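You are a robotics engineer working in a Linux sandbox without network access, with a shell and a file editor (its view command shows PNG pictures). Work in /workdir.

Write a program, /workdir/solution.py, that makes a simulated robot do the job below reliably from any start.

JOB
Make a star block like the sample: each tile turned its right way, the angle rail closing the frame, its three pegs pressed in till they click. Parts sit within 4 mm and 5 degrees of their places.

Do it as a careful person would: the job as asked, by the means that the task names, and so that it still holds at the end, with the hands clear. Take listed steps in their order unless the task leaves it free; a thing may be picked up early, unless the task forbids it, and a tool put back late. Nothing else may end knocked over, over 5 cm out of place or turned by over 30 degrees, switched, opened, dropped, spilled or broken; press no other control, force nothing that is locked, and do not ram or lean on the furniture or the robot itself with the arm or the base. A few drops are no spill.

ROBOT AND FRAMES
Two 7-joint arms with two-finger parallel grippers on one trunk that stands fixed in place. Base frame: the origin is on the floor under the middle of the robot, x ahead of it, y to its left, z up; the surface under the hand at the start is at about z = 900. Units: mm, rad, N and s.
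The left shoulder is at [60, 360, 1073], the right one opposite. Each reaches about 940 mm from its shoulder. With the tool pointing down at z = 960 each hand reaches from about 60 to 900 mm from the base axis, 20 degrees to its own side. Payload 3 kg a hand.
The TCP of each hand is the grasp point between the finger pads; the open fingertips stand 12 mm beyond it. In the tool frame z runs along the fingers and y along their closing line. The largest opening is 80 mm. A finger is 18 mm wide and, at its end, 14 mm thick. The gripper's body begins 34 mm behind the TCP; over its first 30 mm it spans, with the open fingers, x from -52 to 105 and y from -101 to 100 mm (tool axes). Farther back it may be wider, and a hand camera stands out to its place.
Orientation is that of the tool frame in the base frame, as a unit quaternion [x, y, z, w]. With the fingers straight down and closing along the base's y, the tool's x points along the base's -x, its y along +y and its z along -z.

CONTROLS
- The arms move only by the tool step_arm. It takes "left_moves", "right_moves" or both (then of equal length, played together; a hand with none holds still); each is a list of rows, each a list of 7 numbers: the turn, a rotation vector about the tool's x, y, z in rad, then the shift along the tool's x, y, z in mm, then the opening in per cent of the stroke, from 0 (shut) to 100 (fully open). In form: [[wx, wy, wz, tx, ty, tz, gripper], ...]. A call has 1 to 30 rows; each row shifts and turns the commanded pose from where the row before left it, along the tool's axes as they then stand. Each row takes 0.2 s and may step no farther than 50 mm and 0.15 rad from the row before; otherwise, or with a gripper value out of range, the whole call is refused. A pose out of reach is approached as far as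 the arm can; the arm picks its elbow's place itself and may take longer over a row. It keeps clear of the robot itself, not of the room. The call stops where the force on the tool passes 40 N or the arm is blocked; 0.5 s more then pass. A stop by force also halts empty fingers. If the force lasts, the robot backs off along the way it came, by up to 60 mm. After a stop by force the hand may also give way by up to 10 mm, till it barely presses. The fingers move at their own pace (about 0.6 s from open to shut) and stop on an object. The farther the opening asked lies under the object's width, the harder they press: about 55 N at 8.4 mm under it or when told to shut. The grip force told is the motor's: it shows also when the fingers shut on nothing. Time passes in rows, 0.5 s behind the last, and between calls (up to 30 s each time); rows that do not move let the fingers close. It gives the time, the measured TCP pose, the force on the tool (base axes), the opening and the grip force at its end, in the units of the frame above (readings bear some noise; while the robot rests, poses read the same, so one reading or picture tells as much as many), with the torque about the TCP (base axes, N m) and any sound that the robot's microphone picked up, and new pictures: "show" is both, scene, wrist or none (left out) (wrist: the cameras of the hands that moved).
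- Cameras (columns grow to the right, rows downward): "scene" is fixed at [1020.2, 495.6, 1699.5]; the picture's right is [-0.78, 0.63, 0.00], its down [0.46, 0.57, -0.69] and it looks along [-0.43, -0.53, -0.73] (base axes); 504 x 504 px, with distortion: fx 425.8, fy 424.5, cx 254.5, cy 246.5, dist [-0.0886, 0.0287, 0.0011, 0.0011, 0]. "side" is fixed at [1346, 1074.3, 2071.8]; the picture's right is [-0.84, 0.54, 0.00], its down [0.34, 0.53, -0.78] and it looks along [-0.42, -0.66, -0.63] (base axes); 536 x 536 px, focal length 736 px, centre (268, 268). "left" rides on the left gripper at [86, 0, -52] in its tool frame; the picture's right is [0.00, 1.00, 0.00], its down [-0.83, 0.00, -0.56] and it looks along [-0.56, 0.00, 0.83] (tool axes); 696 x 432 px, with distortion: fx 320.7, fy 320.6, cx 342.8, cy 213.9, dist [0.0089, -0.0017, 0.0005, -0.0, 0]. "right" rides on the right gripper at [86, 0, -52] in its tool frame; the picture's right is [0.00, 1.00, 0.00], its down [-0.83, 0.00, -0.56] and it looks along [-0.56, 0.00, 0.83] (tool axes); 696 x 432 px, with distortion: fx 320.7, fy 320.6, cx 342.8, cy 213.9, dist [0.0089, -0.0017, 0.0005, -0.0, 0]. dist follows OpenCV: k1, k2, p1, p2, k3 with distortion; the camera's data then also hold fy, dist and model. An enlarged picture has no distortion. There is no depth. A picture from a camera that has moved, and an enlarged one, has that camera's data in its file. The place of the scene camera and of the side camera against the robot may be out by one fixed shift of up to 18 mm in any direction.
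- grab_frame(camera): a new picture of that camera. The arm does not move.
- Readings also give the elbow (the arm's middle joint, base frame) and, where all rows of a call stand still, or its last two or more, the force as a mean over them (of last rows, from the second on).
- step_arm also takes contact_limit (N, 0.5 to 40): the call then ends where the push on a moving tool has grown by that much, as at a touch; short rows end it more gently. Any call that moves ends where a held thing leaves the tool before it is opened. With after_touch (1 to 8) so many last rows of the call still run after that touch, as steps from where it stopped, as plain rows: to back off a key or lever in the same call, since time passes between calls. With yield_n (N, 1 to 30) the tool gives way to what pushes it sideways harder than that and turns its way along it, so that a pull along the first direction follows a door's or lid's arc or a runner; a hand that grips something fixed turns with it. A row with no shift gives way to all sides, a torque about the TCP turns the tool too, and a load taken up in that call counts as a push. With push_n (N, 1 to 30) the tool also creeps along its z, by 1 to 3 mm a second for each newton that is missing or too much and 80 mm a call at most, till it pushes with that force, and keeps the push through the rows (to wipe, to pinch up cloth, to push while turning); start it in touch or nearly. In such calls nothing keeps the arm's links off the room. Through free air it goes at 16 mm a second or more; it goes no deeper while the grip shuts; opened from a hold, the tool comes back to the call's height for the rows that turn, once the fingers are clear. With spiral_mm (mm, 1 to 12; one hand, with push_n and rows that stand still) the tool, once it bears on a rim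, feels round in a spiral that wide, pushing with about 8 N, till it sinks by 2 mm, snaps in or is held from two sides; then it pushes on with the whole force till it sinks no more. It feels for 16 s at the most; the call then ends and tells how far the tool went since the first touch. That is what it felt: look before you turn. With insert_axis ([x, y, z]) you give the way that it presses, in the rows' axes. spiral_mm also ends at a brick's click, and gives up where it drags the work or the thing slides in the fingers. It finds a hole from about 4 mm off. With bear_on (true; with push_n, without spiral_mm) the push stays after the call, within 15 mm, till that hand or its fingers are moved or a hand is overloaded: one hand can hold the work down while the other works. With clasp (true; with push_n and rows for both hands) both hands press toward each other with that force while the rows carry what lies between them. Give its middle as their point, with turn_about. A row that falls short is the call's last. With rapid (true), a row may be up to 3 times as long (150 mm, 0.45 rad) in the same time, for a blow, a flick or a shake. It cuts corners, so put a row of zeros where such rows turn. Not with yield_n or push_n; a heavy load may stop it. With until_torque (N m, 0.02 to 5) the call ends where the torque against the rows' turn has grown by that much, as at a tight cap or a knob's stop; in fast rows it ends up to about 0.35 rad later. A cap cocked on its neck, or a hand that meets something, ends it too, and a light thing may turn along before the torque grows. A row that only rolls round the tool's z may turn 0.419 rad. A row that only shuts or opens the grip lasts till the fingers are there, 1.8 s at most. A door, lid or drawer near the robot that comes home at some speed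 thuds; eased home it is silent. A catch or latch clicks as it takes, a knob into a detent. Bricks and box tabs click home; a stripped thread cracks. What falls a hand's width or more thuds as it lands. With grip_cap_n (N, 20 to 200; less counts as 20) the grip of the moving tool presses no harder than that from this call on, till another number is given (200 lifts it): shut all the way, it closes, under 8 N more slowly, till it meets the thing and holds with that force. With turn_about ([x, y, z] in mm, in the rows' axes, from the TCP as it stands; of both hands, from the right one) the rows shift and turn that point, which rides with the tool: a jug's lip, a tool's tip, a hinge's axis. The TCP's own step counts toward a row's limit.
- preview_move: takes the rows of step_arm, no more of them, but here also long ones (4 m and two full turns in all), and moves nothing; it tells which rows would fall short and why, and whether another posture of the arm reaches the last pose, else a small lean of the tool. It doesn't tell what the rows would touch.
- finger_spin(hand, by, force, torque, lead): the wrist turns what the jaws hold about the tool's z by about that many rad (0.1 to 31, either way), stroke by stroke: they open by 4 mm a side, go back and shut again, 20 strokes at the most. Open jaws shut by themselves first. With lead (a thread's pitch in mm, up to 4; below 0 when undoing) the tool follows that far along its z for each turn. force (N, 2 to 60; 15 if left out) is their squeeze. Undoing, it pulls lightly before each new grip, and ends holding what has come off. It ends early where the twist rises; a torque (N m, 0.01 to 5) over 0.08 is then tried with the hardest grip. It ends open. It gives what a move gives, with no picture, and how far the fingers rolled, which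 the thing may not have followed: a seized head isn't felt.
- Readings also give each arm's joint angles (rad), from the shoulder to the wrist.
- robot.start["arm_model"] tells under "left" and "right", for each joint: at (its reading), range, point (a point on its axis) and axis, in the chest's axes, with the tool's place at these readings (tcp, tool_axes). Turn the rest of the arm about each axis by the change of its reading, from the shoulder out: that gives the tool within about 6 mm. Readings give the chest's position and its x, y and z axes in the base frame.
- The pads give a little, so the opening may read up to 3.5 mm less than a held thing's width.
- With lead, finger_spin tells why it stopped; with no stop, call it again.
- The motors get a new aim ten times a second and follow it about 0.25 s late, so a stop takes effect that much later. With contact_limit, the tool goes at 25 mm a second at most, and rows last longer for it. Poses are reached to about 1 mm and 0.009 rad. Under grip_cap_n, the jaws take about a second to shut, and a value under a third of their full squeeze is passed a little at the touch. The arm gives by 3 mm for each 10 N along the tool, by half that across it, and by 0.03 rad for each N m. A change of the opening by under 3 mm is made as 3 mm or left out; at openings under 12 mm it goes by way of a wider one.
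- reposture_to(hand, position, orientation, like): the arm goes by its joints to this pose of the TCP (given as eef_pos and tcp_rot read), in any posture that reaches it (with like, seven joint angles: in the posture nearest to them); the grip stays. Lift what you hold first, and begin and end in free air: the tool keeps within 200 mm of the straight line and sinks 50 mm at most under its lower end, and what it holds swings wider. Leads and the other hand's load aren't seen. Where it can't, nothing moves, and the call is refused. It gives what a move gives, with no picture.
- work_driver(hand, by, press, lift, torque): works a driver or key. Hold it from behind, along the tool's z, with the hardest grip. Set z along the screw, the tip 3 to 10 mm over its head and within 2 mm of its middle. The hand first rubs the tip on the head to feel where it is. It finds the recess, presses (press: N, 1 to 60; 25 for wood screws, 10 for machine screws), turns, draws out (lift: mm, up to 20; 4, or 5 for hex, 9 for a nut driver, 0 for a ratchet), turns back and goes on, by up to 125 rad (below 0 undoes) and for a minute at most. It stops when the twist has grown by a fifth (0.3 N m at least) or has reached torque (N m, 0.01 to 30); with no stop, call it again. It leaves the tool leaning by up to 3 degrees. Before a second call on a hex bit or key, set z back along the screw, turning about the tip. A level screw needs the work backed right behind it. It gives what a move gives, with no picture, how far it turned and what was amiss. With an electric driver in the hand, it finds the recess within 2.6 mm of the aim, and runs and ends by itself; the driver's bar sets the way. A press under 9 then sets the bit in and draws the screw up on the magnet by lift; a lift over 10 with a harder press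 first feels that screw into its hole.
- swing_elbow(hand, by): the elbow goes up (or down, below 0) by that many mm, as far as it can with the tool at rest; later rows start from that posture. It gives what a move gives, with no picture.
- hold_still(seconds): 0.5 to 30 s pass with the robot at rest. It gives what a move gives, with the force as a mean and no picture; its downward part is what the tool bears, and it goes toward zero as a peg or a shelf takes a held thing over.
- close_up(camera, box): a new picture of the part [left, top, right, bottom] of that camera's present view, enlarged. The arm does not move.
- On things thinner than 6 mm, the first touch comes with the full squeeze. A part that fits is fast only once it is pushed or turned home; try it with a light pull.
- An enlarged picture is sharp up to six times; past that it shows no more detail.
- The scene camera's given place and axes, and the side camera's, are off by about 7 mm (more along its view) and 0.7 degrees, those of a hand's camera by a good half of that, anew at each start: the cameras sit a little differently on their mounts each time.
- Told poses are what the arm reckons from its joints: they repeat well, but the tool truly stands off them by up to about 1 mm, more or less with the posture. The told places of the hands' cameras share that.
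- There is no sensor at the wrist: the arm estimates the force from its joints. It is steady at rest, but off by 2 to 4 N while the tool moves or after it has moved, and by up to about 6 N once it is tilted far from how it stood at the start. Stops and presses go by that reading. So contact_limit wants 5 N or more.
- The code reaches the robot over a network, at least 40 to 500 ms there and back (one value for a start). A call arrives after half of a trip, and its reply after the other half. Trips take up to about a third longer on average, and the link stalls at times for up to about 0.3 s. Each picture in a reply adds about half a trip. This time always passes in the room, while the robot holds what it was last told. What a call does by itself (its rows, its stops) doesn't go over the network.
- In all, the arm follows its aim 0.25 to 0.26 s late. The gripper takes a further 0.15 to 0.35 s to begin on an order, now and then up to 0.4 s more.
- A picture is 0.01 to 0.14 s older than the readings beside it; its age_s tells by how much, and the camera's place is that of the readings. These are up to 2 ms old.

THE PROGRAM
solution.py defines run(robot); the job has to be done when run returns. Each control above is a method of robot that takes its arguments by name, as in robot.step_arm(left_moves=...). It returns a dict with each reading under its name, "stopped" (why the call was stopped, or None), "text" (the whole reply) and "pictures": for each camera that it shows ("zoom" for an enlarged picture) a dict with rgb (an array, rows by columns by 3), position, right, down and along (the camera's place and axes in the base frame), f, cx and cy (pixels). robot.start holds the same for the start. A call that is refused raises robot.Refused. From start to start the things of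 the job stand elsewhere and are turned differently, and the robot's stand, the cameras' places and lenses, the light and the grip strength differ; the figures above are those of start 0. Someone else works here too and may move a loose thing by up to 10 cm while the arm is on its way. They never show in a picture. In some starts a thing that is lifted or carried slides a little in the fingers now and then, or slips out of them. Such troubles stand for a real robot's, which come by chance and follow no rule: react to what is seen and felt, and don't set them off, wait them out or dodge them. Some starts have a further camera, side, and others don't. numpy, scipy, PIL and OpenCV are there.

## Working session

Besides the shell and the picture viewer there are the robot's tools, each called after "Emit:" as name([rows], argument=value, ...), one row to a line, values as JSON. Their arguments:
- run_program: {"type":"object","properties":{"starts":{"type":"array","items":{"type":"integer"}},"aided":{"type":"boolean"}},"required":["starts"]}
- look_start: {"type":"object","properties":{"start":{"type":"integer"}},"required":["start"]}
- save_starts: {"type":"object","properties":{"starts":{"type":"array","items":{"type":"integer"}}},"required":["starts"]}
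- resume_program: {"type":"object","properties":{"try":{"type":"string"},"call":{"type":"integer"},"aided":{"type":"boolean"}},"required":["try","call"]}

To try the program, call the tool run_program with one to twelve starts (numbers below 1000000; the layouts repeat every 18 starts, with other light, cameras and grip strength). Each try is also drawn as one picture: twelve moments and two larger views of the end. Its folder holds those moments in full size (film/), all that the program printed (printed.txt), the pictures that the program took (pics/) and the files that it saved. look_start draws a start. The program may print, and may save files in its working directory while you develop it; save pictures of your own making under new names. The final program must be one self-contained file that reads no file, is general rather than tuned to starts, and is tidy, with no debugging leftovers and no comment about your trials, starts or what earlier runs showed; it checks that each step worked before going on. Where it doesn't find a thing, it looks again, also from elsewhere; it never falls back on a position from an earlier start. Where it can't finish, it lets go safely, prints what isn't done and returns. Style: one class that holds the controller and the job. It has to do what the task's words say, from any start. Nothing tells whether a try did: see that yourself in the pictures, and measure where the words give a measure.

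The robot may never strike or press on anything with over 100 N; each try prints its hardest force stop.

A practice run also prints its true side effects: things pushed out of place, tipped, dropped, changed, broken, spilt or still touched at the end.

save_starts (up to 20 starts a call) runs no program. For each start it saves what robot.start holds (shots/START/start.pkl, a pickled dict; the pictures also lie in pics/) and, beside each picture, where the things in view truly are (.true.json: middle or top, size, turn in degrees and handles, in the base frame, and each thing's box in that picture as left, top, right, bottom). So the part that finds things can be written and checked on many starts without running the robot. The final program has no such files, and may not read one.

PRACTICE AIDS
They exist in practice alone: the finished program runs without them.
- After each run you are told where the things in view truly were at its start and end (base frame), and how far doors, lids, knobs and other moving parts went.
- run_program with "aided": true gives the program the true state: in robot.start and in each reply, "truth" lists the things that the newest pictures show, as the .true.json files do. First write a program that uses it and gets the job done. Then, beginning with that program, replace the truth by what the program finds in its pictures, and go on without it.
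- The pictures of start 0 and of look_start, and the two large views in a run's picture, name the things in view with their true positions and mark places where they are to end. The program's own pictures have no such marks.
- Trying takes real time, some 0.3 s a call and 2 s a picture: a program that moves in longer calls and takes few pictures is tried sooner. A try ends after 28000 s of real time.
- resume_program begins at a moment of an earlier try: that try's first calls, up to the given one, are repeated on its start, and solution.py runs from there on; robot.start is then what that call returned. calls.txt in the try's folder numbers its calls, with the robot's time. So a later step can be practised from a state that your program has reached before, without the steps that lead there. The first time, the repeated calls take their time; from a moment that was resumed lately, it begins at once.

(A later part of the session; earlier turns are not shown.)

Emit:
run_program(starts=[0,5,16,12,3,9])

```text
start 0: the program ran to its end; ended at 656 s after 389 calls; force stops 0; side effects: none; picture: runs/015_start0/film.png
truly, at the start (base frame, mm): tile board middle [765.0, -175.0, 917.0], turned -90.0 degrees; plain tile middle [557.0, -441.0, 908.0], turned -61.0 degrees; triangle tile middle [562.0, -108.0, 908.0], turned 87.0 degrees; triangle tile middle [894.0, 5.0, 911.0], turned 4.0 degrees; plain tile middle [574.0, 38.0, 908.0], turned 177.0 degrees; triangle tile middle [894.0, -396.0, 911.0], turned -90.0 degrees; triangle tile middle [746.0, 5.0, 911.0], turned 2.0 degrees; triangle tile middle [820.0, 5.0, 911.0], turned 91.0 degrees; triangle tile middle [581.0, -25.0, 908.0], turned -71.0 degrees; triangle tile middle [564.0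, -174.0, 908.0], turned 15.0 degrees; triangle tile middle [672.0, -396.0, 911.0], turned -178.0 degrees; triangle tile middle [569.0, -341.0, 908.0], turned -99.0 degrees; triangle tile middle [580.0, 107.0, 908.0], turned -174.0 degrees; plain tile middle [746.0, -396.0, 911.0], turned 175.0 degrees; triangle tile middle [584.0, -240.0, 908.0], turned -167.0 degrees; triangle tile middle [820.0, -396.0, 911.0], turned -180.0 degrees
truly, at the end (base frame, mm): tile board middle [766.0, -175.0, 917.0], turned -90.0 degrees; plain tile middle [706.0, -114.0, 925.0], turned 0.0 degrees; triangle tile middle [827.0, -154.0, 925.0], turned 90.0 degrees; triangle tile middle [706.0, -154.0, 925.0], turned 0.0 degrees; plain tile middle [827.0, -114.0, 925.0], turned -180.0 degrees; triangle tile middle [704.0, -194.0, 925.0], turned -90.0 degrees; triangle tile middle [787.0, -194.0, 925.0], turned 180.0 degrees; triangle tile middle [747.0, -154.0, 925.0], turned 0.0 degrees; triangle tile middle [787.0, -114.0, 925.0], turned -90.0 degrees; triangle tile middle [787.0, -234.0, 925.0], turned 0.0 degrees; triangle tile middle [747.0, -194.0, 925.0], turned 90.0 degrees; triangle tile middle [787.0, -154.0, 925.0], turned -90.0 degrees; triangle tile middle [747.0, -114.0, 925.0], turned -180.0 degrees; plain tile middle [746.0, -396.0, 911.0], turned 175.0 degrees; triangle tile middle [746.0, -234.0, 925.0], turned 90.0 degrees; triangle tile middle [827.0, -194.0, 925.0], turned 180.0 degrees
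Not done: I can't get a blue tile into row 4, column 3
cpu 49

start 5: the program ran to its end; ended at 919 s after 536 calls; force stops 1, the hardest at 42 N; side effects: none; picture: runs/015_start5/film.png
truly, at the start (base frame, mm): tile board middle [765.0, -75.0, 917.0], turned -90.0 degrees; plain tile middle [559.0, -350.0, 908.0], turned -116.0 degrees; triangle tile middle [559.0, 0.0, 908.0], turned 90.0 degrees; triangle tile middle [894.0, 105.0, 911.0], turned 4.0 degrees; plain tile middle [567.0, 136.0, 908.0], turned -39.0 degrees; triangle tile middle [894.0, -296.0, 911.0], turned -90.0 degrees; triangle tile middle [746.0, 105.0, 911.0], turned 2.0 degrees; triangle tile middle [820.0, 105.0, 911.0], turned 91.0 degrees; triangle tile middle [579.0, 64.0, 908.0], turned -89.0 degrees; triangle tile middle [558.0, -73.0, 908.0], turned -7.0 degrees; triangle tile middle [672.0, -296.0, 911.0], turned -178.0 degrees; triangle tile middle [553.0, -268.0, 908.0], turned -79.0 degrees; triangle tile middle [567.0, 203.0, 908.0], turned 180.0 degrees; plain tile middle [746.0, -296.0, 911.0], turned 175.0 degrees; triangle tile middle [566.0, -147.0, 908.0], turned 174.0 degrees; triangle tile middle [820.0, -296.0, 911.0], turned -180.0 degrees
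truly, at the end (base frame, mm): tile board middle [766.0, -73.0, 917.0], turned -90.0 degrees; plain tile middle [827.0, -132.0, 925.0], turned -90.0 degrees; triangle tile middle [827.0, -52.0, 925.0], turned 90.0 degrees; triangle tile middle [705.0, -53.0, 925.0], turned 0.0 degrees; plain tile middle [706.0, -13.0, 925.0], turned 0.0 degrees; triangle tile middle [706.0, -93.0, 925.0], turned -90.0 degrees; triangle tile middle [786.0, -92.0, 925.0], turned -180.0 degrees; triangle tile middle [746.0, -52.0, 925.0], turned 0.0 degrees; triangle tile middle [787.0, -12.0, 925.0], turned -90.0 degrees; triangle tile middle [786.0, -133.0, 925.0], turned 0.0 degrees; triangle tile middle [786.0, -52.0, 925.0], turned -90.0 degrees; triangle tile middle [746.0, -93.0, 925.0], turned 90.0 degrees; triangle tile middle [827.0, -92.0, 925.0], turned -180.0 degrees; plain tile middle [706.0, -133.0, 925.0], turned -90.0 degrees; triangle tile middle [746.0, -12.0, 925.0], turned -180.0 degrees; triangle tile middle [746.0, -133.0, 925.0], turned 90.0 degrees
Not done: I can't get a peg in
cpu 50

start 16: the program ran to its end; ended at 119 s after 48 calls; force stops 0; side effects: none; picture: runs/015_start16/film.png
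truly, at the start (base frame, mm): tile board middle [765.0, -225.0, 917.0], turned -90.0 degrees; plain tile middle [559.0, -478.0, 908.0], turned -107.0 degrees; triangle tile middle [562.0, -171.0, 908.0], turned 103.0 degrees; triangle tile middle [894.0, -45.0, 911.0], turned 4.0 degrees; plain tile middle [556.0, -28.0, 908.0], turned -173.0 degrees; triangle tile middle [894.0, -446.0, 911.0], turned -90.0 degrees; triangle tile middle [746.0, -45.0, 911.0], turned 2.0 degrees; triangle tile middle [820.0, -45.0, 911.0], turned 91.0 degrees; triangle tile middle [563.0, -97.0, 908.0], turned -90.0 degrees; triangle tile middle [550.0, -253.0, 908.0], turned -4.0 degrees; triangle tile middle [672.0, -446.0, 911.0], turned -178.0 degrees; triangle tile middle [552.0, -382.0, 908.0], turned -87.0 degrees; triangle tile middle [571.0, 68.0, 908.0], turned 175.0 degrees; plain tile middle [746.0, -446.0, 911.0], turned 175.0 degrees; triangle tile middle [554.0, -318.0, 908.0], turned -166.0 degrees; triangle tile middle [820.0, -446.0, 911.0], turned -180.0 degrees
truly, at the end (base frame, mm): tile board middle [765.0, -225.0, 917.0], turned -90.0 degrees; plain tile middle [559.0, -478.0, 908.0], turned -107.0 degrees; triangle tile middle [562.0, -171.0, 908.0], turned 103.0 degrees; triangle tile middle [894.0, -45.0, 911.0], turned 4.0 degrees; plain tile middle [556.0, -28.0, 908.0], turned -173.0 degrees; triangle tile middle [894.0, -446.0, 911.0], turned -90.0 degrees; triangle tile middle [746.0, -45.0, 911.0], turned 2.0 degrees; triangle tile middle [820.0, -45.0, 911.0], turned 91.0 degrees; triangle tile middle [563.0, -97.0, 908.0], turned -90.0 degrees; triangle tile middle [550.0, -253.0, 908.0], turned -4.0 degrees; triangle tile middle [672.0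, -446.0, 911.0], turned -178.0 degrees; triangle tile middle [552.0, -382.0, 908.0], turned -87.0 degrees; triangle tile middle [571.0, 68.0, 908.0], turned 175.0 degrees; plain tile middle [746.0, -446.0, 911.0], turned 175.0 degrees; triangle tile middle [554.0, -318.0, 908.0], turned -166.0 degrees; triangle tile middle [820.0, -446.0, 911.0], turned -180.0 degrees
Not done: a tile won't go down
cpu 15

start 12: the program ran to its end; ended at 791 s after 441 calls; force stops 0; side effects: none; picture: runs/015_start12/film.png
truly, at the start (base frame, mm): tile board middle [715.0, -275.0, 917.0], turned -90.0 degrees; plain tile middle [519.0, -535.0, 908.0], turned -72.0 degrees; triangle tile middle [508.0, -233.0, 908.0], turned 87.0 degrees; triangle tile middle [844.0, -95.0, 911.0], turned 4.0 degrees; plain tile middle [533.0, -71.0, 908.0], turned 177.0 degrees; triangle tile middle [844.0, -496.0, 911.0], turned -90.0 degrees; triangle tile middle [696.0, -95.0, 911.0], turned 2.0 degrees; triangle tile middle [770.0, -95.0, 911.0], turned 91.0 degrees; triangle tile middle [522.0, -143.0, 908.0], turned -111.0 degrees; triangle tile middle [533.0, -293.0, 908.0], turned -5.0 degrees; triangle tile middle [622.0, -496.0, 911.0], turned -178.0 degrees; triangle tile middle [507.0, -458.0, 908.0], turned -102.0 degrees; triangle tile middle [524.0, 42.0, 908.0], turned 179.0 degrees; plain tile middle [696.0, -496.0, 911.0], turned 175.0 degrees; triangle tile middle [510.0, -381.0, 908.0], turned -176.0 degrees; triangle tile middle [770.0, -496.0, 911.0], turned -180.0 degrees
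truly, at the end (base frame, mm): tile board middle [716.0, -275.0, 917.0], turned -90.0 degrees; plain tile middle [657.0, -334.0, 925.0], turned -90.0 degrees; triangle tile middle [777.0, -254.0, 925.0], turned 90.0 degrees; triangle tile middle [657.0, -294.0, 925.0], turned -90.0 degrees; plain tile middle [778.0, -335.0, 925.0], turned -180.0 degrees; triangle tile middle [737.0, -214.0, 925.0], turned -90.0 degrees; triangle tile middle [697.0, -254.0, 925.0], turned 0.0 degrees; triangle tile middle [697.0, -294.0, 925.0], turned 90.0 degrees; triangle tile middle [656.0, -254.0, 925.0], turned 0.0 degrees; triangle tile middle [737.0, -335.0, 925.0], turned 0.0 degrees; triangle tile middle [737.0, -294.0, 925.0], turned -180.0 degrees; triangle tile middle [737.0, -254.0, 925.0], turned -90.0 degrees; triangle tile middle [697.0, -214.0, 925.0], turned -180.0 degrees; plain tile middle [657.0, -214.0, 925.0], turned -180.0 degrees; triangle tile middle [697.0, -334.0, 925.0], turned 90.0 degrees; triangle tile middle [777.0, -294.0, 925.0], turned -180.0 degrees
cpu 38

start 3: the program ran to its end; ended at 832 s after 493 calls; force stops 0; side effects: none; picture: runs/015_start3/film.png
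truly, at the start (base frame, mm): tile board middle [665.0, -225.0, 917.0], turned -90.0 degrees; plain tile middle [473.0, -460.0, 908.0], turned -98.0 degrees; triangle tile middle [455.0, -170.0, 908.0], turned 65.0 degrees; triangle tile middle [794.0, -45.0, 911.0], turned 4.0 degrees; plain tile middle [476.0, -19.0, 908.0], turned -172.0 degrees; triangle tile middle [794.0, -446.0, 911.0], turned -90.0 degrees; triangle tile middle [646.0, -45.0, 911.0], turned 2.0 degrees; triangle tile middle [720.0, -45.0, 911.0], turned 91.0 degrees; triangle tile middle [460.0, -93.0, 908.0], turned -103.0 degrees; triangle tile middle [471.0, -239.0, 908.0], turned -11.0 degrees; triangle tile middle [572.0, -446.0, 911.0], turned -178.0 degrees; triangle tile middle [461.0, -401.0, 908.0], turned -84.0 degrees; triangle tile middle [450.0, 57.0, 908.0], turned -146.0 degrees; plain tile middle [646.0, -446.0, 911.0], turned 175.0 degrees; triangle tile middle [474.0, -333.0, 908.0], turned -170.0 degrees; triangle tile middle [720.0, -446.0, 911.0], turned -180.0 degrees
truly, at the end (base frame, mm): tile board middle [666.0, -225.0, 917.0], turned -90.0 degrees; plain tile middle [727.0, -284.0, 925.0], turned -90.0 degrees; triangle tile middle [727.0, -204.0, 925.0], turned 90.0 degrees; triangle tile middle [606.0, -204.0, 925.0], turned 0.0 degrees; plain tile middle [606.0, -164.0, 925.0], turned 180.0 degrees; triangle tile middle [605.0, -244.0, 925.0], turned -90.0 degrees; triangle tile middle [646.0, -204.0, 925.0], turned 0.0 degrees; triangle tile middle [645.0, -244.0, 925.0], turned 90.0 degrees; triangle tile middle [687.0, -164.0, 925.0], turned -90.0 degrees; triangle tile middle [687.0, -286.0, 925.0], turned 0.0 degrees; triangle tile middle [686.0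, -244.0, 925.0], turned 180.0 degrees; triangle tile middle [687.0, -204.0, 925.0], turned -90.0 degrees; triangle tile middle [647.0, -285.0, 925.0], turned 90.0 degrees; plain tile middle [607.0, -285.0, 925.0], turned 180.0 degrees; triangle tile middle [647.0, -164.0, 925.0], turned 180.0 degrees; triangle tile middle [727.0, -244.0, 925.0], turned 180.0 degrees
Not done: I can't get a peg in
cpu 53

start 9: the program ran to its end; ended at 800 s after 454 calls; force stops 0; side effects: none; picture: runs/015_start9/film.png
truly, at the start (base frame, mm): tile board middle [715.0, -125.0, 917.0], turned -90.0 degrees; plain tile middle [527.0, -350.0, 908.0], turned -86.0 degrees; triangle tile middle [527.0, -72.0, 908.0], turned 80.0 degrees; triangle tile middle [844.0, 55.0, 911.0], turned 4.0 degrees; plain tile middle [524.0, 94.0, 908.0], turned -171.0 degrees; triangle tile middle [844.0, -346.0, 911.0], turned -90.0 degrees; triangle tile middle [696.0, 55.0, 911.0], turned 2.0 degrees; triangle tile middle [770.0, 55.0, 911.0], turned 91.0 degrees; triangle tile middle [519.0, 13.0, 908.0], turned -116.0 degrees; triangle tile middle [500.0, -149.0, 908.0], turned -11.0 degrees; triangle tile middle [622.0, -346.0, 911.0], turned -178.0 degrees; triangle tile middle [532.0, -287.0, 908.0], turned -89.0 degrees; triangle tile middle [508.0, 155.0, 908.0], turned -178.0 degrees; plain tile middle [696.0, -346.0, 911.0], turned 175.0 degrees; triangle tile middle [511.0, -215.0, 908.0], turned -180.0 degrees; triangle tile middle [770.0, -346.0, 911.0], turned -180.0 degrees
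truly, at the end (base frame, mm): tile board middle [715.0, -125.0, 917.0], turned -90.0 degrees; plain tile middle [777.0, -184.0, 925.0], turned -90.0 degrees; triangle tile middle [777.0, -103.0, 925.0], turned 90.0 degrees; triangle tile middle [655.0, -144.0, 925.0], turned -90.0 degrees; plain tile middle [655.0, -64.0, 925.0], turned 180.0 degrees; triangle tile middle [697.0, -185.0, 925.0], turned 89.0 degrees; triangle tile middle [695.0, -103.0, 925.0], turned 0.0 degrees; triangle tile middle [696.0, -143.0, 925.0], turned 90.0 degrees; triangle tile middle [736.0, -63.0, 925.0], turned -90.0 degrees; triangle tile middle [737.0, -184.0, 925.0], turned 0.0 degrees; triangle tile middle [737.0, -144.0, 925.0], turned -180.0 degrees; triangle tile middle [736.0, -104.0, 925.0], turned -90.0 degrees; triangle tile middle [696.0, -63.0, 925.0], turned -180.0 degrees; plain tile middle [657.0, -184.0, 925.0], turned -91.0 degrees; triangle tile middle [777.0, -143.0, 925.0], turned -180.0 degrees; triangle tile middle [655.0, -104.0, 925.0], turned 0.0 degrees
cpu 42
```

```bash
cd /workdir && for s in 0 16; do echo "=== $s"; cat runs/015_start$s/log.txt | cut -c1-190 | tail -n 42; done
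```

```text
=== 0
  492 p62 c291 take right plain [556.2 -441.0 916.3 -61.4 0.0 0.0] [0.8 -0.4 0.0 0.3] 0.95
  496 p62 c294   grasp 58.00 False 39.00 54.80
  501 p63 c297   hold 1.00 22 [-1.7 0.6 1.0 0.0 0.9 0.0]
  504 p63 c299   down False [-0.4 0.0 0.3 -0.0 -0.2 -0.0] [-0.2 -0.5 -0.7]
  512 p63 c304   push [705.7 -147.8 933.3 0.0 0.0 0.0] False [-0.6 0.0 -0.1 -0.0 0.1 -0.0] [-0.4 -1.0 0.9]
  515 p64 c307 board 0.91 [0.2 0.1 -0.1]
  515 p64 c307   seat (3, 0) [3.1 0.1] -0.07 0.90
  521 p64 c310   push [673.1 -114.2 933.3 89.9 0.0 0.0] False [-0.4 0.1 0.1 0.2 0.1 -0.1] [0.2 -0.4 1.6]
  526 p65 c313 board 0.94 [-0.1 0.2 0.1]
  526 p65 c313   seat (3, 0) [0.1 0.5] 0.22 0.73
  532 p66 c315 take right blue [880.8 3.9 924.7 183.7 36.0 0.0] [-0.9 -1.0 0.0 0.3] 1.07
  537 p66 c318   grasp 58.00 False 39.00 55.50
  541 p67 c321   hold 0.90 28 [-0.3 0.6 0.7 0.0 -1.4 -0.0]
  545 p67 c323   down False [0.6 0.1 -0.2 -0.2 -0.0 0.2] [2.1 -3.6 -1.9]
  553 p67 c328   push [705.8 -187.9 933.3 180.0 0.0 0.0] False [-0.5 -0.3 -0.1 0.2 -0.1 -0.2] [-1.3 -0.7 -0.1]
  560 p68 c331 board 0.96 [0.1 -0.2 -0.0]
  560 p68 c331   seat (3, 1) [-0.3 -0.3] 0.46 0.95
  560 p68 c331 fetch right [890.9 -394.2 921.6 -45.7 -20.0 0.0] [580.9 -237.7 918.6 -45.7 -20.0 0.0]
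  564 p69 c333 take right blue [890.9 -394.2 921.6 -45.7 -20.0 0.0] [0.3 0.5 0.0 0.4] 1.03
  568 p69 c336   grasp 74.57 False 55.00 55.50
  576 p69 c340   down False [0.2 0.1 0.3 -0.0 -0.2 -0.1] [-0.3 0.1 -1.8]
  581 p70 c344 take right blue [583.9 -240.7 916.3 -0.7 0.0 0.0] [-0.5 0.8 0.0 0.0] 1.03
  586 p70 c347   grasp 58.00 False 39.00 55.40
  590 p71 c350   hold 1.00 30 [-1.3 0.7 1.1 0.0 0.2 0.0]
  593 p71 c352   down False [0.1 -0.4 0.5 0.0 -0.1 -0.0] [1.2 -2.6 1.1]
  600 p71 c357   push [705.9 -228.4 933.3 -0.0 0.0 0.0] False [-0.0 -0.2 -0.2 0.1 0.0 -0.0] [0.2 -0.8 0.0]
  604 p72 c360 board 0.99 [-0.0 -0.2 -0.1]
  604 p72 c360   NOT SEATED 0.94 [-61.5 -18.8 14.0 -89.6 0.0 0.0]
  606 p73 c362 survey -60 -150 2 1 True True
  610 p74 c364 survey -90 190 2 1 True True
  613 p75 c366 survey -190 380 2 1 True True
  616 p76 c368 survey 100 160 4 1 True True
  620 p77 c370 survey 100 -200 6 2 True True
  624 p78 c372 survey -200 -150 7 2 True True
  627 p79 c374 survey -200 130 7 2 True True
  630 p80 c376 survey -60 -150 7 2 True True
  635 p81 c378 survey -90 190 7 2 True True
  637 p82 c380 survey -190 380 7 2 True True
  641 p83 c382 survey 100 160 7 2 True True
  644 p84 c384 survey 100 -200 9 3 True True
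  648 p85 c386 survey -200 -150 9 3 True True
  651 p86 c388 survey -200 130 9 3 True True
=== 16
   21 p4 c11 cal right [67.1 64.1 100.0 76.7]
   21 p4 c11 cal right [83.3 85.6 100.0 100.0]
   21 p4 c11 mount right [2.5 0.1 -16.3 0.0 -0.1 -0.0] [764.6 -226.6 902.5 -0.3 0.0 0.0] 0.35
   32 p6 c15 sample p0b1b2p0b3r3r2b0b2r0r1b1p0b0b3p0
   54 p10 c24 cal left [85.8 84.1 94.7 100.0]
   54 p10 c24 cal left [85.8 84.1 94.7 100.0]
   54 p10 c24 mount left [0.2 -5.7 -5.7 0.4 -0.1 0.1] [764.9 -225.4 903.1 -0.1 0.0 0.0] 0.36
   69 p11 c28 survey -60 -150 13 13 False False
   75 p12 c30 survey -90 190 15 15 False True
   80 p13 c32 survey -190 380 15 15 False True
   85 p14 c34 survey 100 160 15 15 False True
   90 p15 c36 survey 100 -200 17 16 True True
   98 p16 c38 take right plain [671.3 -46.8 919.3 89.2 0.0 0.0] [0.0 -0.7 0.0 -0.3] 1.09
  104 p16 c41   grasp 58.00 False 39.10 45.70
  108 p17 c44   hold 1.00 21 [-1.6 0.4 2.4 -0.0 0.3 0.0]
  112 p17 c46 STOP right stopped in row 1 (right hand): the held thing left the tool; the comma [807.2 -166.0 936.0 89.9 0.0 0.0] [0.2 -4.1 8.8 0.2 -0.1 -0.1]
  112 p17 c46   down True [0.2 -4.1 9.1 0.2 -0.1 -0.1] [0.9 0.3 0.5]
```

```bash
cd /workdir && for s in 5 3 12 9; do echo "=== $s"; sed -n '/ rail \[/,$p' runs/015_start$s/log.txt | cut -c1-190 | head -n 70; done
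```

```text
=== 5
  690 p78 c394 rail [869.9 -217.8 920.2 180.3 10.0 0.0] [-0.8 2.7 0.0 0.1 0.0 0.0]
  694 p78 c397   grasp 36 False 17.00 59.00
  700 p79 c400   hold 0.91 32 [0.4 -0.1 -0.2 -0.0 -1.3 0.0]
  703 p79 c402   down False [-0.2 -0.0 0.4 0.1 -0.0 -0.0] [-0.1 0.1 0.1]
  709 p80 c406 board 0.98 [-0.1 -0.1 0.1]
  709 p80 c406   rail seat 0.96 [18.5 2.0 11.0 2.2 18.7 9.5]
  716 p80 c409   push [652.6 -121.8 924.3 90.3 0.0 0.0] False [-0.0 -0.2 1.9 0.0 -0.3 0.2] [-3.2 -0.5 5.1]
  721 p81 c412 board 0.95 [0.7 0.1 0.0]
  721 p81 c412   rail seat 0.76 [0.5 1.6 2.0 1.6 0.5 0.0]
  728 p81 c415   push [652.8 -18.7 924.3 90.3 0.0 0.0] False [-1.2 0.7 0.7 0.0 0.1 0.2] [-2.8 0.5 2.2]
  732 p82 c418 board 0.98 [-0.3 0.1 -0.0]
  732 p82 c418   rail seat 0.76 [0.3 0.8 0.2 0.8 0.3 0.9]
  736 p83 c420 slot 0.90 43 1.00
  736 p83 c420 slot 0.96 46 1.00
  736 p83 c420 slot 0.94 45 1.00
  738 p84 c422 peg right [579.4 267.1 938.0 34.9 -5.0 -0.0] [-0.9 1.3 0.0 -0.0 0.0 0.0] 0.92 44 0.95
  742 p84 c425   grasp 30 False 13.80 59.40
  748 p85 c429   aim 2 0.69 0.44 0.75 [1.1 0.4 0.0 0.0 -1.8 -0.0] 1.00 22 [0.3 -0.1]
  751 p85 c431 STOP right stopped in row 5 (right hand): the force on the tool changed by as muc [826.3 -164.8 952.1 30.2 -3.2 0.0] [-0.5 -0.2 14.4 -0.2 -0.1 -0.1]
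  751 p85 c431   lower [-0.5 -0.2 14.4 -0.2 -0.1 -0.1] [-0.5 1.0 1.0]
  752 p86 c433   aim 2 0.80 -9.13 0.81 [-0.0 -0.4 -9.1 0.0 -0.1 0.0] 1.00 15 [0.2 -0.4]
  755 p86 c435 STOP right  [827.2 -164.1 961.2 30.2 -3.1 0.0] [-0.4 -0.1 5.1 0.1 -0.1 0.0]
  755 p86 c435   lower [-0.4 -0.1 5.1 0.1 -0.1 0.0] [-1.4 -1.7 6.8]
  758 p86 c437 STOP right  [826.8 -164.2 996.3 30.4 -3.2 0.0] [-0.1 0.3 -5.5 -0.0 0.1 -0.0]
  766 p86 c439 STOP right  [826.8 -163.8 943.3 0.0 0.0 0.0] [-0.2 0.2 9.3 0.0 -0.5 0.1]
  766 p86 c439   press right [826.8 -163.8 957.3 0.0 0.0 0.0] False -4.70 [-8.3 -2.1 13.7] None
  767 p86 c440 STOP right  [826.8 -163.8 987.3 0.0 0.0 0.0] [0.4 -0.4 -10.5 0.0 0.3 -0.0]
  775 p86 c442 STOP right  [826.8 -163.8 943.3 0.0 0.0 0.0] [0.7 -0.0 9.5 -0.0 -0.2 -0.1]
  775 p86 c442   press right [826.8 -163.8 957.3 0.0 0.0 0.0] False -4.50 [-7.3 -2.0 13.2] None
  776 p86 c443 STOP right  [826.8 -163.8 987.3 0.0 0.0 0.0] [-0.1 -0.9 -10.1 0.0 0.3 -0.0]
  779 p87 c445 slot 0.48 23 0.00
  779 p87 c445 slot 0.96 46 1.00
  779 p87 c445 slot 0.96 46 1.00
  782 p88 c447 peg right [575.5 314.5 939.6 34.9 -20.0 0.0] [0.8 1.5 0.0 -0.0 0.0 0.0] 0.62 30 1.00
  786 p88 c450   grasp 30 False 13.80 59.10
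  792 p89 c454   aim 2 0.64 0.78 0.70 [0.8 -0.2 0.0 0.0 2.6 0.0] 0.87 20 [1.2 0.0]
  793 p89 c455 STOP right  [827.3 -164.0 971.6 30.2 -22.6 0.0] [1.0 0.6 3.1 0.1 0.1 -0.1]
  795 p89 c456 STOP right stopped in row 5 (right hand): the force on the tool changed by as muc [827.3 -164.0 953.6 30.2 -22.6 0.0] [-0.5 0.6 14.5 0.2 0.3 -0.2]
  795 p89 c456   lower [-0.5 0.6 14.5 0.2 0.3 -0.2] [-0.9 0.9 -0.5]
  796 p90 c458   aim 2 0.88 1.00 0.70 [0.9 0.3 0.0 -0.0 -3.2 0.0] 0.64 16 [1.8 0.3]
  799 p90 c460 STOP right stopped in row 5 (right hand): the force on the tool changed by as muc [828.4 -163.8 953.6 30.2 -19.4 0.0] [0.8 -1.0 14.4 -0.4 -0.4 0.0]
  799 p90 c460   lower [0.8 -1.0 14.4 -0.4 -0.4 0.0] [0.1 0.9 -0.5]
  800 p91 c462   aim 2 0.65 -6.96 0.60 [-0.0 -0.5 -7.0 -0.0 0.0 0.0] 0.84 16 [1.3 -0.1]
  804 p91 c464 STOP right stopped in row 8 (right hand): the force on the tool changed by as muc [825.5 -165.0 960.6 30.2 -19.4 0.0] [-0.5 0.5 7.1 0.3 -0.0 0.2]
  804 p91 c464   lower [-0.5 0.5 7.1 0.3 -0.0 0.2] [0.3 0.1 -1.1]
  805 p92 c466   aim 2 0.70 -0.11 0.72 [0.0 0.5 -0.0 -0.0 1.7 -0.0] 0.74 17 [2.1 0.1]
  808 p92 c468 STOP right stopped in row 7 (right hand): the force on the tool changed by as muc [826.9 -163.5 960.6 30.2 -21.1 0.0] [0.2 0.3 7.0 -0.2 -0.6 0.3]
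  808 p92 c468   lower [0.2 0.3 7.0 -0.2 -0.6 0.3] [-0.9 -0.4 0.1]
  809 p93 c470   aim 2 0.63 -5.26 0.54 [0.1 0.6 -5.2 -0.0 2.5 -0.0] 0.78 14 [1.1 0.4]
  812 p93 c472   lower [-0.3 0.3 2.2 -0.1 0.1 -0.1] [-3.5 -0.2 4.0]
  821 p93 c476 STOP right stopped in row 17 (right hand): the force on the tool changed by as mu [826.8 -163.8 943.3 0.0 0.0 0.0] [0.3 -0.0 38.6 0.1 -0.1 0.1]
  821 p93 c476   press right [826.8 -163.8 957.3 0.0 0.0 0.0] False 24.60 [-1.0 0.7 2.4] None
  828 p93 c479 STOP right stopped in row 22 (right hand): the force on the tool passed its limit [826.8 -163.8 943.3 0.0 0.0 0.0] [2.6 0.8 38.6 0.2 -1.1 -0.1]
  828 p93 c479   press right [826.8 -163.8 957.3 0.0 0.0 0.0] False 24.60 [0.0 0.3 5.0] None
  833 p94 c482 slot 0.54 26 0.00
  833 p94 c482 slot 0.48 23 0.00
  833 p94 c482 slot 0.96 46 1.00
  835 p95 c484 peg right [571.3 361.9 940.2 34.9 -30.0 0.0] [2.6 2.2 0.0 -0.0 0.0 0.0] 0.63 31 0.90
  839 p95 c487   grasp 30 False 13.40 59.20
  846 p96 c491   aim 2 0.77 0.89 0.69 [0.8 -0.4 -0.1 -0.0 -3.7 0.0] 0.72 18 [2.3 0.1]
  848 p96 c493 STOP right stopped in row 4 (right hand): the force on the tool changed by as muc [828.3 -163.7 954.3 30.2 -26.3 -0.0] [0.6 -0.0 14.1 0.1 -0.0 -0.0]
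  848 p96 c493   lower [0.6 -0.0 14.1 0.1 -0.0 -0.0] [-0.6 0.9 0.0]
  850 p97 c495   aim 2 0.75 -1.71 0.46 [2.3 -0.5 -0.0 0.0 -2.7 -0.0] 0.79 19 [1.9 0.4]
  852 p97 c497 STOP right stopped in row 5 (right hand): the force on the tool changed by as muc [829.0 -162.8 954.3 30.2 -26.3 -0.0] [0.0 0.5 14.5 0.1 -0.0 -0.0]
  852 p97 c497   lower [0.0 0.5 14.5 0.1 -0.0 -0.0] [-0.5 -1.1 -0.8]
  854 p98 c499   aim 2 0.65 -1.15 0.61 [1.0 0.2 -0.0 0.0 -3.8 -0.0] 0.56 14 [1.9 0.4]
  857 p98 c501 STOP right stopped in row 5 (right hand): the force on the tool changed by as muc [826.0 -164.7 954.3 30.2 -22.5 0.0] [0.2 0.6 12.6 -0.3 -0.2 0.1]
  857 p98 c501   lower [0.2 0.6 12.6 -0.3 -0.2 0.1] [-0.6 0.5 -0.2]
  858 p99 c503   aim 2 0.64 1.68 0.72 [1.1 -0.1 -0.0 0.0 0.4 0.0] 0.70 16 [1.5 0.1]
  861 p99 c505 STOP right stopped in row 6 (right hand): the force on the tool changed by as muc [825.1 -163.7 954.3 30.2 -22.9 -0.0] [0.6 -0.3 12.6 0.3 0.2 0.2]
=== 3
  614 p69 c351 rail [767.0 -369.4 918.8 179.7 0.0 0.0] [0.3 0.1 0.0 -0.0 0.0 0.0]
  619 p69 c354   grasp 36 False 17.10 53.10
  624 p70 c357   hold 0.94 32 [-0.6 0.6 -0.3 0.0 -1.2 -0.0]
  628 p70 c359   down False [0.4 0.7 0.9 -0.2 -0.0 0.2] [-0.9 0.8 -1.6]
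  634 p71 c363 board 0.97 [-0.3 0.2 0.0]
  634 p71 c363   rail seat 0.95 [19.0 1.9 10.5 2.1 19.2 10.4]
  641 p71 c366   push [551.9 -272.2 924.3 89.7 0.0 0.0] False [-0.2 0.7 1.3 -0.0 -0.1 0.2] [-3.8 0.7 1.4]
  646 p72 c369 board 0.90 [0.4 0.0 -0.0]
  646 p72 c369   rail seat 0.88 [1.5 1.5 -1.0 1.5 1.5 3.9]
  651 p72 c372   push [719.7 -337.7 924.3 -0.3 0.0 0.0] False [0.0 -0.6 1.1 0.2 -0.1 -0.0] [-1.0 -1.2 0.7]
  655 p73 c375 board 0.97 [-0.3 0.1 -0.0]
  655 p73 c375   rail seat 0.82 [1.4 0.4 1.7 0.4 1.4 0.2]
  662 p73 c378   push [552.1 -272.0 924.3 89.7 0.0 0.0] False [-0.2 0.4 0.5 0.2 -0.1 0.1] [-1.8 -0.4 0.4]
  667 p74 c381 board 1.00 [0.1 -0.4 0.0]
  667 p74 c381   rail seat 0.82 [-1.0 0.6 -0.4 0.6 -1.0 0.1]
  674 p76 c385 survey -60 -150 0 0 True False
  678 p77 c387 survey -90 190 0 0 True True
  682 p78 c389 slot 0.79 46 1.00
  682 p78 c389 slot 0.86 50 1.00
  682 p78 c389 slot 0.83 48 1.00
  685 p79 c391 peg right [482.2 127.5 937.3 10.4 0.0 0.0] [1.2 0.5 0.0 0.0 0.0 0.0] 0.90 52 1.00
  689 p79 c394   grasp 30 False 13.60 53.30
  694 p80 c398   aim 2 0.78 0.41 0.69 [0.5 0.4 -0.0 -0.0 0.2 0.0] 0.94 17 [0.5 0.7]
  698 p80 c400   lower [0.7 0.8 2.2 0.0 -0.2 -0.1] [2.0 0.4 1.5]
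      c404 SOUND ['heard: snap']
  708 p80 c404 STOP right  [726.8 -315.6 943.3 0.0 0.0 0.0] [0.8 -0.3 13.8 -0.1 -0.5 -0.1]
  708 p80 c404   press right [726.8 -315.6 957.3 0.0 0.0 0.0] True -0.20 [-4.4 -0.4 24.8] snap
  709 p80 c405 STOP right  [726.8 -315.6 987.3 0.0 0.0 0.0] [-1.2 0.2 -15.2 -0.0 0.7 0.2]
  713 p81 c407 slot 0.09 5 0.00
  713 p81 c407 slot 0.83 48 1.00
  713 p81 c407 slot 0.79 46 1.00
  715 p82 c409 peg right [473.7 174.2 937.3 10.4 0.0 0.0] [1.1 0.2 0.0 -0.0 0.0 0.0] 0.95 55 1.00
  720 p82 c412   grasp 30 False 13.60 53.50
  725 p83 c416   aim 0 0.64 -1.54 0.54 [0.9 0.3 0.0 -0.0 0.9 -0.0] 0.76 25 [0.2 0.2]
  728 p83 c418 STOP right stopped in row 4 (right hand): the force on the tool changed by as muc [574.8 -315.6 951.3 14.9 -0.9 -0.0] [-0.2 -0.5 13.6 0.2 -0.2 0.2]
  728 p83 c418   lower [-0.2 -0.5 13.6 0.2 -0.2 0.2] [-0.3 -0.9 -1.4]
  729 p84 c420   aim 0 0.65 0.18 0.65 [0.3 0.1 0.0 -0.0 1.7 0.0] 0.77 24 [0.2 0.1]
  732 p84 c422   lower [0.6 1.0 2.2 -0.1 -0.2 -0.2] [2.2 0.5 1.9]
      c426 SOUND ['heard: snap']
  743 p84 c426 STOP right stopped in row 27 (right hand): the force on the tool changed by as mu [575.4 -315.4 943.3 0.0 0.0 0.0] [1.8 -0.2 14.2 -0.0 -0.2 -0.3]
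  743 p84 c426   press right [575.4 -315.4 957.3 0.0 0.0 0.0] True 0.20 [2.1 -1.4 1.0] snap
  747 p85 c429 slot 0.12 7 0.00
  747 p85 c429 slot 0.14 8 0.00
  747 p85 c429 slot 0.83 48 1.00
  749 p86 c431 peg right [465.3 220.9 937.3 10.4 0.0 0.0] [0.5 -0.4 0.0 -0.0 0.0 0.0] 0.91 53 1.00
  753 p86 c434   grasp 30 False 13.60 53.00
  758 p87 c438   aim 1 0.63 1.67 0.66 [3.0 0.5 0.0 -0.0 -1.9 0.0] 0.73 22 [-0.5 0.5]
  761 p87 c440 STOP right stopped in row 5 (right hand): the force on the tool changed by as muc [572.5 -164.7 951.4 14.9 1.9 -0.0] [0.8 0.1 12.9 0.1 0.1 -0.0]
  761 p87 c440   lower [0.8 0.1 12.9 0.1 0.1 -0.0] [0.3 -0.2 -1.9]
  762 p88 c442   aim 1 0.71 0.36 0.71 [0.6 -0.4 -0.0 -0.0 0.5 0.0] 0.79 22 [-0.1 0.4]
  765 p88 c444 STOP right stopped in row 5 (right hand): the force on the tool changed by as muc [573.4 -164.3 951.4 14.9 1.4 0.0] [0.2 0.3 13.1 0.1 0.2 -0.2]
  765 p88 c444   lower [0.2 0.3 13.1 0.1 0.2 -0.2] [1.3 -0.9 -2.1]
  766 p89 c446   aim 1 0.74 -0.32 0.71 [-0.5 -0.1 0.0 -0.0 -0.3 0.0] 0.71 20 [-0.2 0.4]
  769 p89 c448 STOP right stopped in row 4 (right hand): the force on the tool changed by as muc [571.2 -164.7 951.4 14.9 1.7 -0.0] [0.1 0.2 13.0 0.0 -0.4 0.3]
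  769 p89 c448   lower [0.1 0.2 13.0 0.0 -0.4 0.3] [-0.3 0.3 -1.0]
  770 p90 c450   aim 1 0.78 0.48 0.76 [0.7 0.3 0.0 0.0 0.5 0.0] 0.74 20 [-0.0 0.6]
  773 p90 c452 STOP right stopped in row 5 (right hand): the force on the tool changed by as muc [571.7 -163.5 951.4 14.9 1.2 -0.0] [0.4 -0.3 12.8 0.1 0.0 -0.2]
  773 p90 c452   lower [0.4 -0.3 12.8 0.1 0.0 -0.2] [-0.1 -0.2 -2.0]
  775 p91 c454   aim 1 0.74 -0.23 0.72 [-0.3 0.1 -0.0 0.0 0.8 0.0] 0.77 20 [-0.2 0.7]
  778 p91 c456 STOP right stopped in row 5 (right hand): the force on the tool changed by as muc [572.5 -165.9 951.4 14.9 0.4 0.0] [-0.6 -0.5 12.7 0.1 0.3 0.0]
  778 p91 c456   lower [-0.6 -0.5 12.7 0.1 0.3 0.0] [-0.2 -0.4 -2.1]
  779 p92 c458   aim 1 0.74 -0.23 0.68 [-0.3 -0.1 -0.0 0.0 1.0 -0.0] 0.79 22 [-0.4 0.4]
  782 p92 c460 STOP right stopped in row 5 (right hand): the force on the tool changed by as muc [574.9 -164.0 951.4 14.9 -0.5 0.0] [-0.2 0.6 13.0 0.2 0.1 0.1]
  782 p92 c460   lower [-0.2 0.6 13.0 0.2 0.1 0.1] [0.4 -1.3 -1.6]
  783 p93 c462   aim 1 0.69 0.19 0.76 [0.3 0.0 -0.0 0.0 0.2 0.0] 0.80 24 [-0.2 0.6]
  786 p93 c464 STOP right stopped in row 5 (right hand): the force on the tool changed by as muc [569.4 -165.3 951.4 14.9 -0.8 0.0] [0.1 -0.6 12.9 -0.4 -0.2 0.0]
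  786 p93 c464   lower [0.1 -0.6 12.9 -0.4 -0.2 0.0] [-0.4 0.8 -2.3]
  788 p94 c466   aim 1 0.72 0.26 0.76 [0.4 -0.2 0.0 -0.0 -0.6 0.0] 0.79 22 [-0.2 0.5]
  790 p94 c468 STOP right stopped in row 5 (right hand): the force on the tool changed by as muc [571.8 -164.6 951.4 14.9 -0.2 0.0] [0.7 0.5 13.0 0.2 0.2 -0.2]
  790 p94 c468   lower [0.7 0.5 13.0 0.2 0.2 -0.2] [0.0 -2.0 -2.4]
=== 12
  620 p68 c344 rail [817.1 -419.5 918.8 180.1 0.0 0.0] [0.3 0.1 0.0 0.0 0.0 0.0]
  624 p68 c347   grasp 36 False 17.00 45.80
  630 p69 c350   hold 0.97 35 [-0.9 -0.2 0.9 -0.0 -1.4 -0.0]
  634 p69 c352   down False [0.5 0.1 0.6 -0.1 -0.1 -0.1] [-0.8 -1.2 0.0]
  640 p70 c356 board 0.87 [0.5 0.2 0.0]
  640 p70 c356   rail seat 0.96 [18.3 2.6 10.4 2.8 18.5 10.5]
  647 p70 c359   push [603.0 -322.6 924.3 -89.9 0.0 0.0] False [-0.0 -0.1 1.3 -0.1 -0.2 -0.1] [-4.3 -1.1 2.5]
  653 p71 c362 board 0.90 [0.1 -0.3 0.0]
  653 p71 c362   rail seat 0.96 [-0.4 2.0 2.0 2.0 -0.4 -0.4]
  660 p71 c365   push [603.0 -220.0 924.3 -89.9 0.0 0.0] False [-0.8 -0.2 0.3 0.1 -0.0 -0.2] [-2.0 -0.2 2.3]
  665 p72 c368 board 1.00 [-0.2 -0.0 0.0]
  665 p72 c368   rail seat 0.94 [-0.9 1.6 -1.3 1.6 -0.9 1.9]
  670 p72 c371   push [667.7 -387.6 924.3 0.1 0.0 0.0] False [0.4 -1.0 0.8 0.1 0.1 -0.0] [-1.0 -3.9 2.4]
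  674 p73 c374 board 1.00 [0.2 0.1 -0.1]
  674 p73 c374   rail seat 0.81 [-0.9 -0.5 -1.1 -0.5 -0.9 -0.3]
  682 p75 c378 survey -60 -150 0 0 True False
  686 p76 c380 survey -90 190 0 0 True True
  690 p77 c382 slot 0.91 53 1.00
  690 p77 c382 slot 0.91 53 1.00
  690 p77 c382 slot 0.88 51 1.00
  693 p78 c384 peg right [502.9 105.3 937.3 1.1 0.0 0.0] [1.0 0.2 0.0 -0.0 0.0 0.0] 0.95 55 1.00
  698 p78 c387   grasp 30 False 13.90 45.50
  704 p79 c391   aim 2 0.54 0.22 0.53 [0.3 -0.4 0.0 0.0 -0.0 0.0] 0.88 14 [-0.4 -0.8]
  707 p79 c393 STOP right  [777.2 -364.9 951.3 -0.0 0.0 0.0] [1.4 0.6 4.4 0.1 -0.2 0.0]
  707 p79 c393   lower [1.4 0.6 4.4 0.1 -0.2 0.0] [0.7 -0.1 6.4]
  710 p79 c395 STOP right  [778.6 -364.3 985.7 0.1 -0.1 0.0] [-1.5 0.0 -3.6 0.0 0.0 0.0]
      c397 SOUND ['heard: snap']
  718 p79 c397 STOP right  [777.9 -364.6 943.3 0.0 0.0 0.0] [1.0 -0.4 13.7 0.1 -0.1 0.1]
  718 p79 c397   press right [777.9 -364.6 957.3 0.0 0.0 0.0] True -0.30 [-7.2 -3.1 24.4] snap
  719 p79 c398 STOP right  [777.9 -364.6 987.3 0.0 0.0 0.0] [-0.5 0.3 -14.9 0.0 0.5 -0.0]
  723 p80 c400 slot 0.17 10 0.00
  723 p80 c400 slot 0.91 53 1.00
  723 p80 c400 slot 0.90 52 1.00
  725 p81 c402 peg right [501.9 152.6 937.3 1.1 0.0 0.0] [1.1 0.0 0.0 -0.0 0.0 0.0] 0.90 52 1.00
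  730 p81 c405   grasp 30 False 13.90 45.80
  736 p82 c409   aim 0 0.68 -0.28 0.55 [-0.7 0.1 -0.0 -0.0 0.1 0.0] 0.82 32 [-1.0 -0.1]
  738 p82 c411 STOP right stopped in row 5 (right hand): the force on the tool changed by as muc [626.1 -364.8 951.3 -0.0 -0.1 0.0] [-0.2 -0.0 14.4 -0.1 0.1 0.3]
  738 p82 c411   lower [-0.2 -0.0 14.4 -0.1 0.1 0.3] [-0.8 -0.5 0.5]
  740 p83 c413   aim 0 0.67 0.16 0.70 [0.2 -0.0 0.0 0.0 0.5 -0.0] 0.85 33 [-0.7 -0.1]
  743 p83 c415 STOP right stopped in row 7 (right hand): the force on the tool changed by as muc [627.6 -364.8 951.3 -0.0 -0.6 -0.0] [0.3 0.1 3.7 -0.1 -0.2 -0.3]
  743 p83 c415   lower [0.3 0.1 3.7 -0.1 -0.2 -0.3] [-0.5 -1.6 -2.9]
      c420 SOUND ['heard: snap']
  755 p83 c420 STOP right  [626.5 -364.5 943.3 0.0 0.0 0.0] [0.9 -0.1 13.9 -0.1 -0.5 0.2]
  755 p83 c420   press right [626.5 -364.5 957.3 0.0 0.0 0.0] True -0.10 [-9.2 -2.1 26.8] snap
  756 p83 c421 STOP right  [626.5 -364.5 987.3 0.0 0.0 0.0] [-0.4 -0.4 -13.1 -0.1 0.2 0.1]
  759 p84 c423 slot 0.10 6 0.00
  759 p84 c423 slot 0.14 8 0.05
  759 p84 c423 slot 0.88 51 1.00
  761 p85 c425 peg right [501.2 200.0 937.3 1.1 0.0 0.0] [0.6 -0.2 0.0 -0.0 0.0 0.0] 0.88 51 1.00
  766 p85 c428   grasp 30 False 13.90 45.90
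  771 p86 c432   aim 1 0.68 0.24 0.66 [0.4 -0.3 -0.0 -0.0 -0.1 -0.0] 0.82 27 [-0.3 -0.5]
  775 p86 c434 STOP right stopped in row 7 (right hand): the force on the tool changed by as muc [625.8 -213.3 951.3 -0.0 0.1 -0.0] [-0.1 0.1 4.5 0.2 -0.1 -0.1]
  775 p86 c434   lower [-0.1 0.1 4.5 0.2 -0.1 -0.1] [0.9 -1.3 -2.1]
      c439 SOUND ['heard: snap']
  786 p86 c439 STOP right stopped in row 29 (right hand): the force on the tool changed by as mu [626.5 -213.1 943.3 0.0 0.0 0.0] [1.8 0.3 14.1 -0.3 0.1 -0.1]
  786 p86 c439   press right [626.5 -213.1 957.3 0.0 0.0 0.0] True 0.10 [0.5 -1.7 3.6] snap
=== 9
  611 p68 c342 rail [817.4 -269.8 918.8 179.8 0.0 0.0] [-0.0 0.2 0.0 0.1 0.0 0.0]
  616 p68 c345   grasp 36 False 17.10 47.90
  621 p69 c348   hold 0.97 34 [-1.0 0.3 -0.1 0.0 -0.4 0.0]
  625 p69 c350   down False [-0.1 0.1 0.4 0.3 -0.1 0.2] [0.0 -0.4 -0.8]
  631 p70 c354 board 1.00 [-0.0 0.0 0.0]
  631 p70 c354   rail seat 0.91 [19.2 1.6 11.7 1.8 19.4 9.2]
  638 p70 c357   push [602.5 -172.4 924.3 90.0 0.0 0.0] False [-0.5 0.2 0.4 -0.2 0.2 0.1] [-5.3 -0.2 1.4]
  643 p71 c360 board 0.97 [0.4 -0.2 0.0]
  643 p71 c360   rail seat 0.94 [-0.2 2.3 -1.3 2.3 -0.2 3.4]
  648 p71 c363   push [667.6 -237.2 924.3 0.0 0.0 0.0] False [0.1 -1.5 0.6 -0.1 0.2 -0.2] [0.5 -4.7 0.5]
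  652 p72 c366 board 1.00 [-0.0 0.7 -0.1]
  652 p72 c366   rail seat 0.87 [-0.4 -0.1 -1.2 -0.1 -0.4 0.7]
  656 p73 c368 unwind right [1.1 0.8 -1.4 1.8 0.6 1.1 1.0]
  664 p74 c372 survey -60 -150 0 0 True False
  669 p75 c374 survey -90 190 0 0 True True
  673 p76 c376 slot 0.74 37 1.00
  673 p76 c376 slot 0.79 41 1.00
  673 p76 c376 slot 0.84 49 1.00
  676 p77 c378 peg right [506.6 217.9 937.3 -6.4 0.0 0.0] [-1.7 -0.6 0.0 -0.0 0.0 0.0] 0.86 50 1.00
  680 p77 c381   grasp 30 False 13.90 47.40
  686 p78 c385   aim 2 0.69 0.31 0.63 [0.5 0.2 0.0 0.0 0.2 -0.0] 1.00 14 [0.2 -0.5]
  690 p78 c387   lower [0.3 0.4 1.8 0.0 -0.2 -0.2] [2.1 2.1 4.8]
      c391 SOUND ['heard: snap']
  700 p78 c391 STOP right  [777.1 -214.8 943.3 0.0 0.0 0.0] [0.5 -0.0 13.9 0.1 -0.5 0.0]
  700 p78 c391   press right [777.1 -214.8 957.3 0.0 0.0 0.0] True -0.10 [-5.3 -3.3 24.3] snap
  701 p78 c392 STOP right  [777.1 -214.8 987.3 0.0 0.0 0.0] [-1.2 -0.3 -15.9 -0.2 0.7 0.1]
  705 p79 c394 slot 0.74 37 1.00
  705 p79 c394 slot 0.80 40 1.00
  705 p79 c394 slot 0.10 6 0.05
  708 p80 c396 peg right [512.0 264.8 937.3 -6.4 0.0 0.0] [-1.2 -0.5 0.0 0.0 0.0 0.0] 0.88 51 1.00
  712 p80 c399   grasp 30 False 13.90 47.90
  717 p81 c403   aim 0 0.64 0.31 0.63 [0.5 0.7 0.0 0.0 -1.0 0.0] 0.80 32 [-0.4 -0.8]
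  720 p81 c405 STOP right stopped in row 5 (right hand): the force on the tool changed by as muc [624.7 -215.3 951.3 -0.4 1.0 -0.0] [-0.4 -0.2 14.0 0.0 0.1 0.2]
  720 p81 c405   lower [-0.4 -0.2 14.0 0.0 0.1 0.2] [-0.7 0.1 0.4]
  722 p82 c407   aim 0 0.66 0.41 0.51 [0.5 -0.2 0.0 -0.0 1.7 -0.0] 0.82 28 [0.4 -0.9]
  725 p82 c409   lower [0.8 0.2 2.3 0.0 -0.0 -0.1] [-2.1 -0.7 5.3]
      c413 SOUND ['heard: snap']
  736 p82 c413 STOP right stopped in row 29 (right hand): the force on the tool changed by as mu [625.7 -213.8 943.3 0.0 0.0 0.0] [1.6 -0.7 14.0 -0.2 -0.3 -0.0]
  736 p82 c413   press right [625.7 -213.8 957.3 0.0 0.0 0.0] True 0.00 [0.5 -0.9 2.1] snap
  740 p83 c416 slot 0.72 36 1.00
  740 p83 c416 slot 0.13 7 0.05
  740 p83 c416 slot 0.22 13 0.00
  749 p84 c419 peg left [517.3 312.1 937.3 -6.4 0.0 0.0] [-0.1 0.2 0.0 -0.0 0.0 0.0] 0.91 53 1.00
  753 p84 c422   grasp 30 False 13.90 48.10
  758 p85 c426   aim 1 0.63 0.96 0.59 [1.9 -0.1 0.0 0.0 -0.9 -0.0] 0.82 28 [-1.2 -0.5]
  761 p85 c428 STOP left stopped in row 5 (left hand): the force on the tool changed by as much [623.6 -62.7 951.3 -0.4 0.9 0.0] [0.2 -0.1 13.5 -0.2 0.1 -0.1]
  761 p85 c428   lower [0.2 -0.1 13.5 -0.2 0.1 -0.1] [0.6 -0.4 -0.3]
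  762 p86 c430   aim 1 0.75 0.15 0.75 [0.2 -0.1 -0.0 -0.0 -0.9 0.0] 0.79 27 [-1.2 -0.7]
  765 p86 c432 STOP left stopped in row 5 (left hand): the force on the tool changed by as much [624.7 -62.9 951.3 -0.4 1.9 0.0] [-0.3 -0.6 13.5 0.3 -0.1 -0.1]
  765 p86 c432   lower [-0.3 -0.6 13.5 0.3 -0.1 -0.1] [1.6 -0.2 -1.1]
  767 p87 c434   aim 1 0.75 -0.50 0.72 [-0.8 0.4 0.0 0.0 0.6 -0.0] 0.84 27 [-1.7 -0.6]
  770 p87 c436 STOP left stopped in row 4 (left hand): the force on the tool changed by as much [622.4 -63.1 951.3 -0.4 1.3 -0.0] [-0.2 0.3 13.5 -0.2 0.1 0.2]
  770 p87 c436   lower [-0.2 0.3 13.5 -0.2 0.1 0.2] [1.3 0.4 -0.7]
  771 p88 c438   aim 1 0.68 0.17 0.71 [0.3 0.2 0.0 0.0 0.2 0.0] 0.82 27 [-1.6 -0.7]
  774 p88 c440 STOP left stopped in row 4 (left hand): the force on the tool changed by as much [623.5 -62.1 951.3 -0.4 1.1 0.0] [0.3 0.5 13.5 0.3 -0.0 0.0]
  774 p88 c440   lower [0.3 0.5 13.5 0.3 -0.0 0.0] [0.7 0.4 -0.8]
  776 p89 c442   aim 1 0.72 0.44 0.76 [0.7 -0.2 -0.0 -0.0 -0.3 -0.0] 0.85 29 [-1.3 -0.4]
  778 p89 c444 STOP left stopped in row 5 (left hand): the force on the tool changed by as much [623.0 -64.2 951.3 -0.4 1.4 -0.0] [-0.0 -0.1 13.6 -0.2 -0.1 0.0]
  778 p89 c444   lower [-0.0 -0.1 13.6 -0.2 -0.1 0.0] [1.5 0.5 -1.8]
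  780 p90 c446   aim 1 0.74 -0.16 0.74 [-0.2 -0.0 -0.0 0.0 0.4 -0.0] 0.79 27 [-1.3 -0.8]
  783 p90 c448   lower [1.1 -0.0 1.6 0.1 -0.2 0.1] [4.3 0.4 1.8]
      c452 SOUND ['heard: snap']
  794 p90 c452 STOP left  [626.7 -62.4 943.3 -0.0 0.0 0.0] [-0.2 -0.6 13.7 0.2 -0.1 0.2]
  794 p90 c452   press left [626.7 -62.4 957.3 -0.0 0.0 0.0] True -0.30 [-7.0 6.0 25.1] snap
  795 p90 c453 STOP left  [626.7 -62.4 987.3 -0.0 0.0 0.0] [-0.6 0.7 -15.4 -0.3 0.3 -0.2]
```

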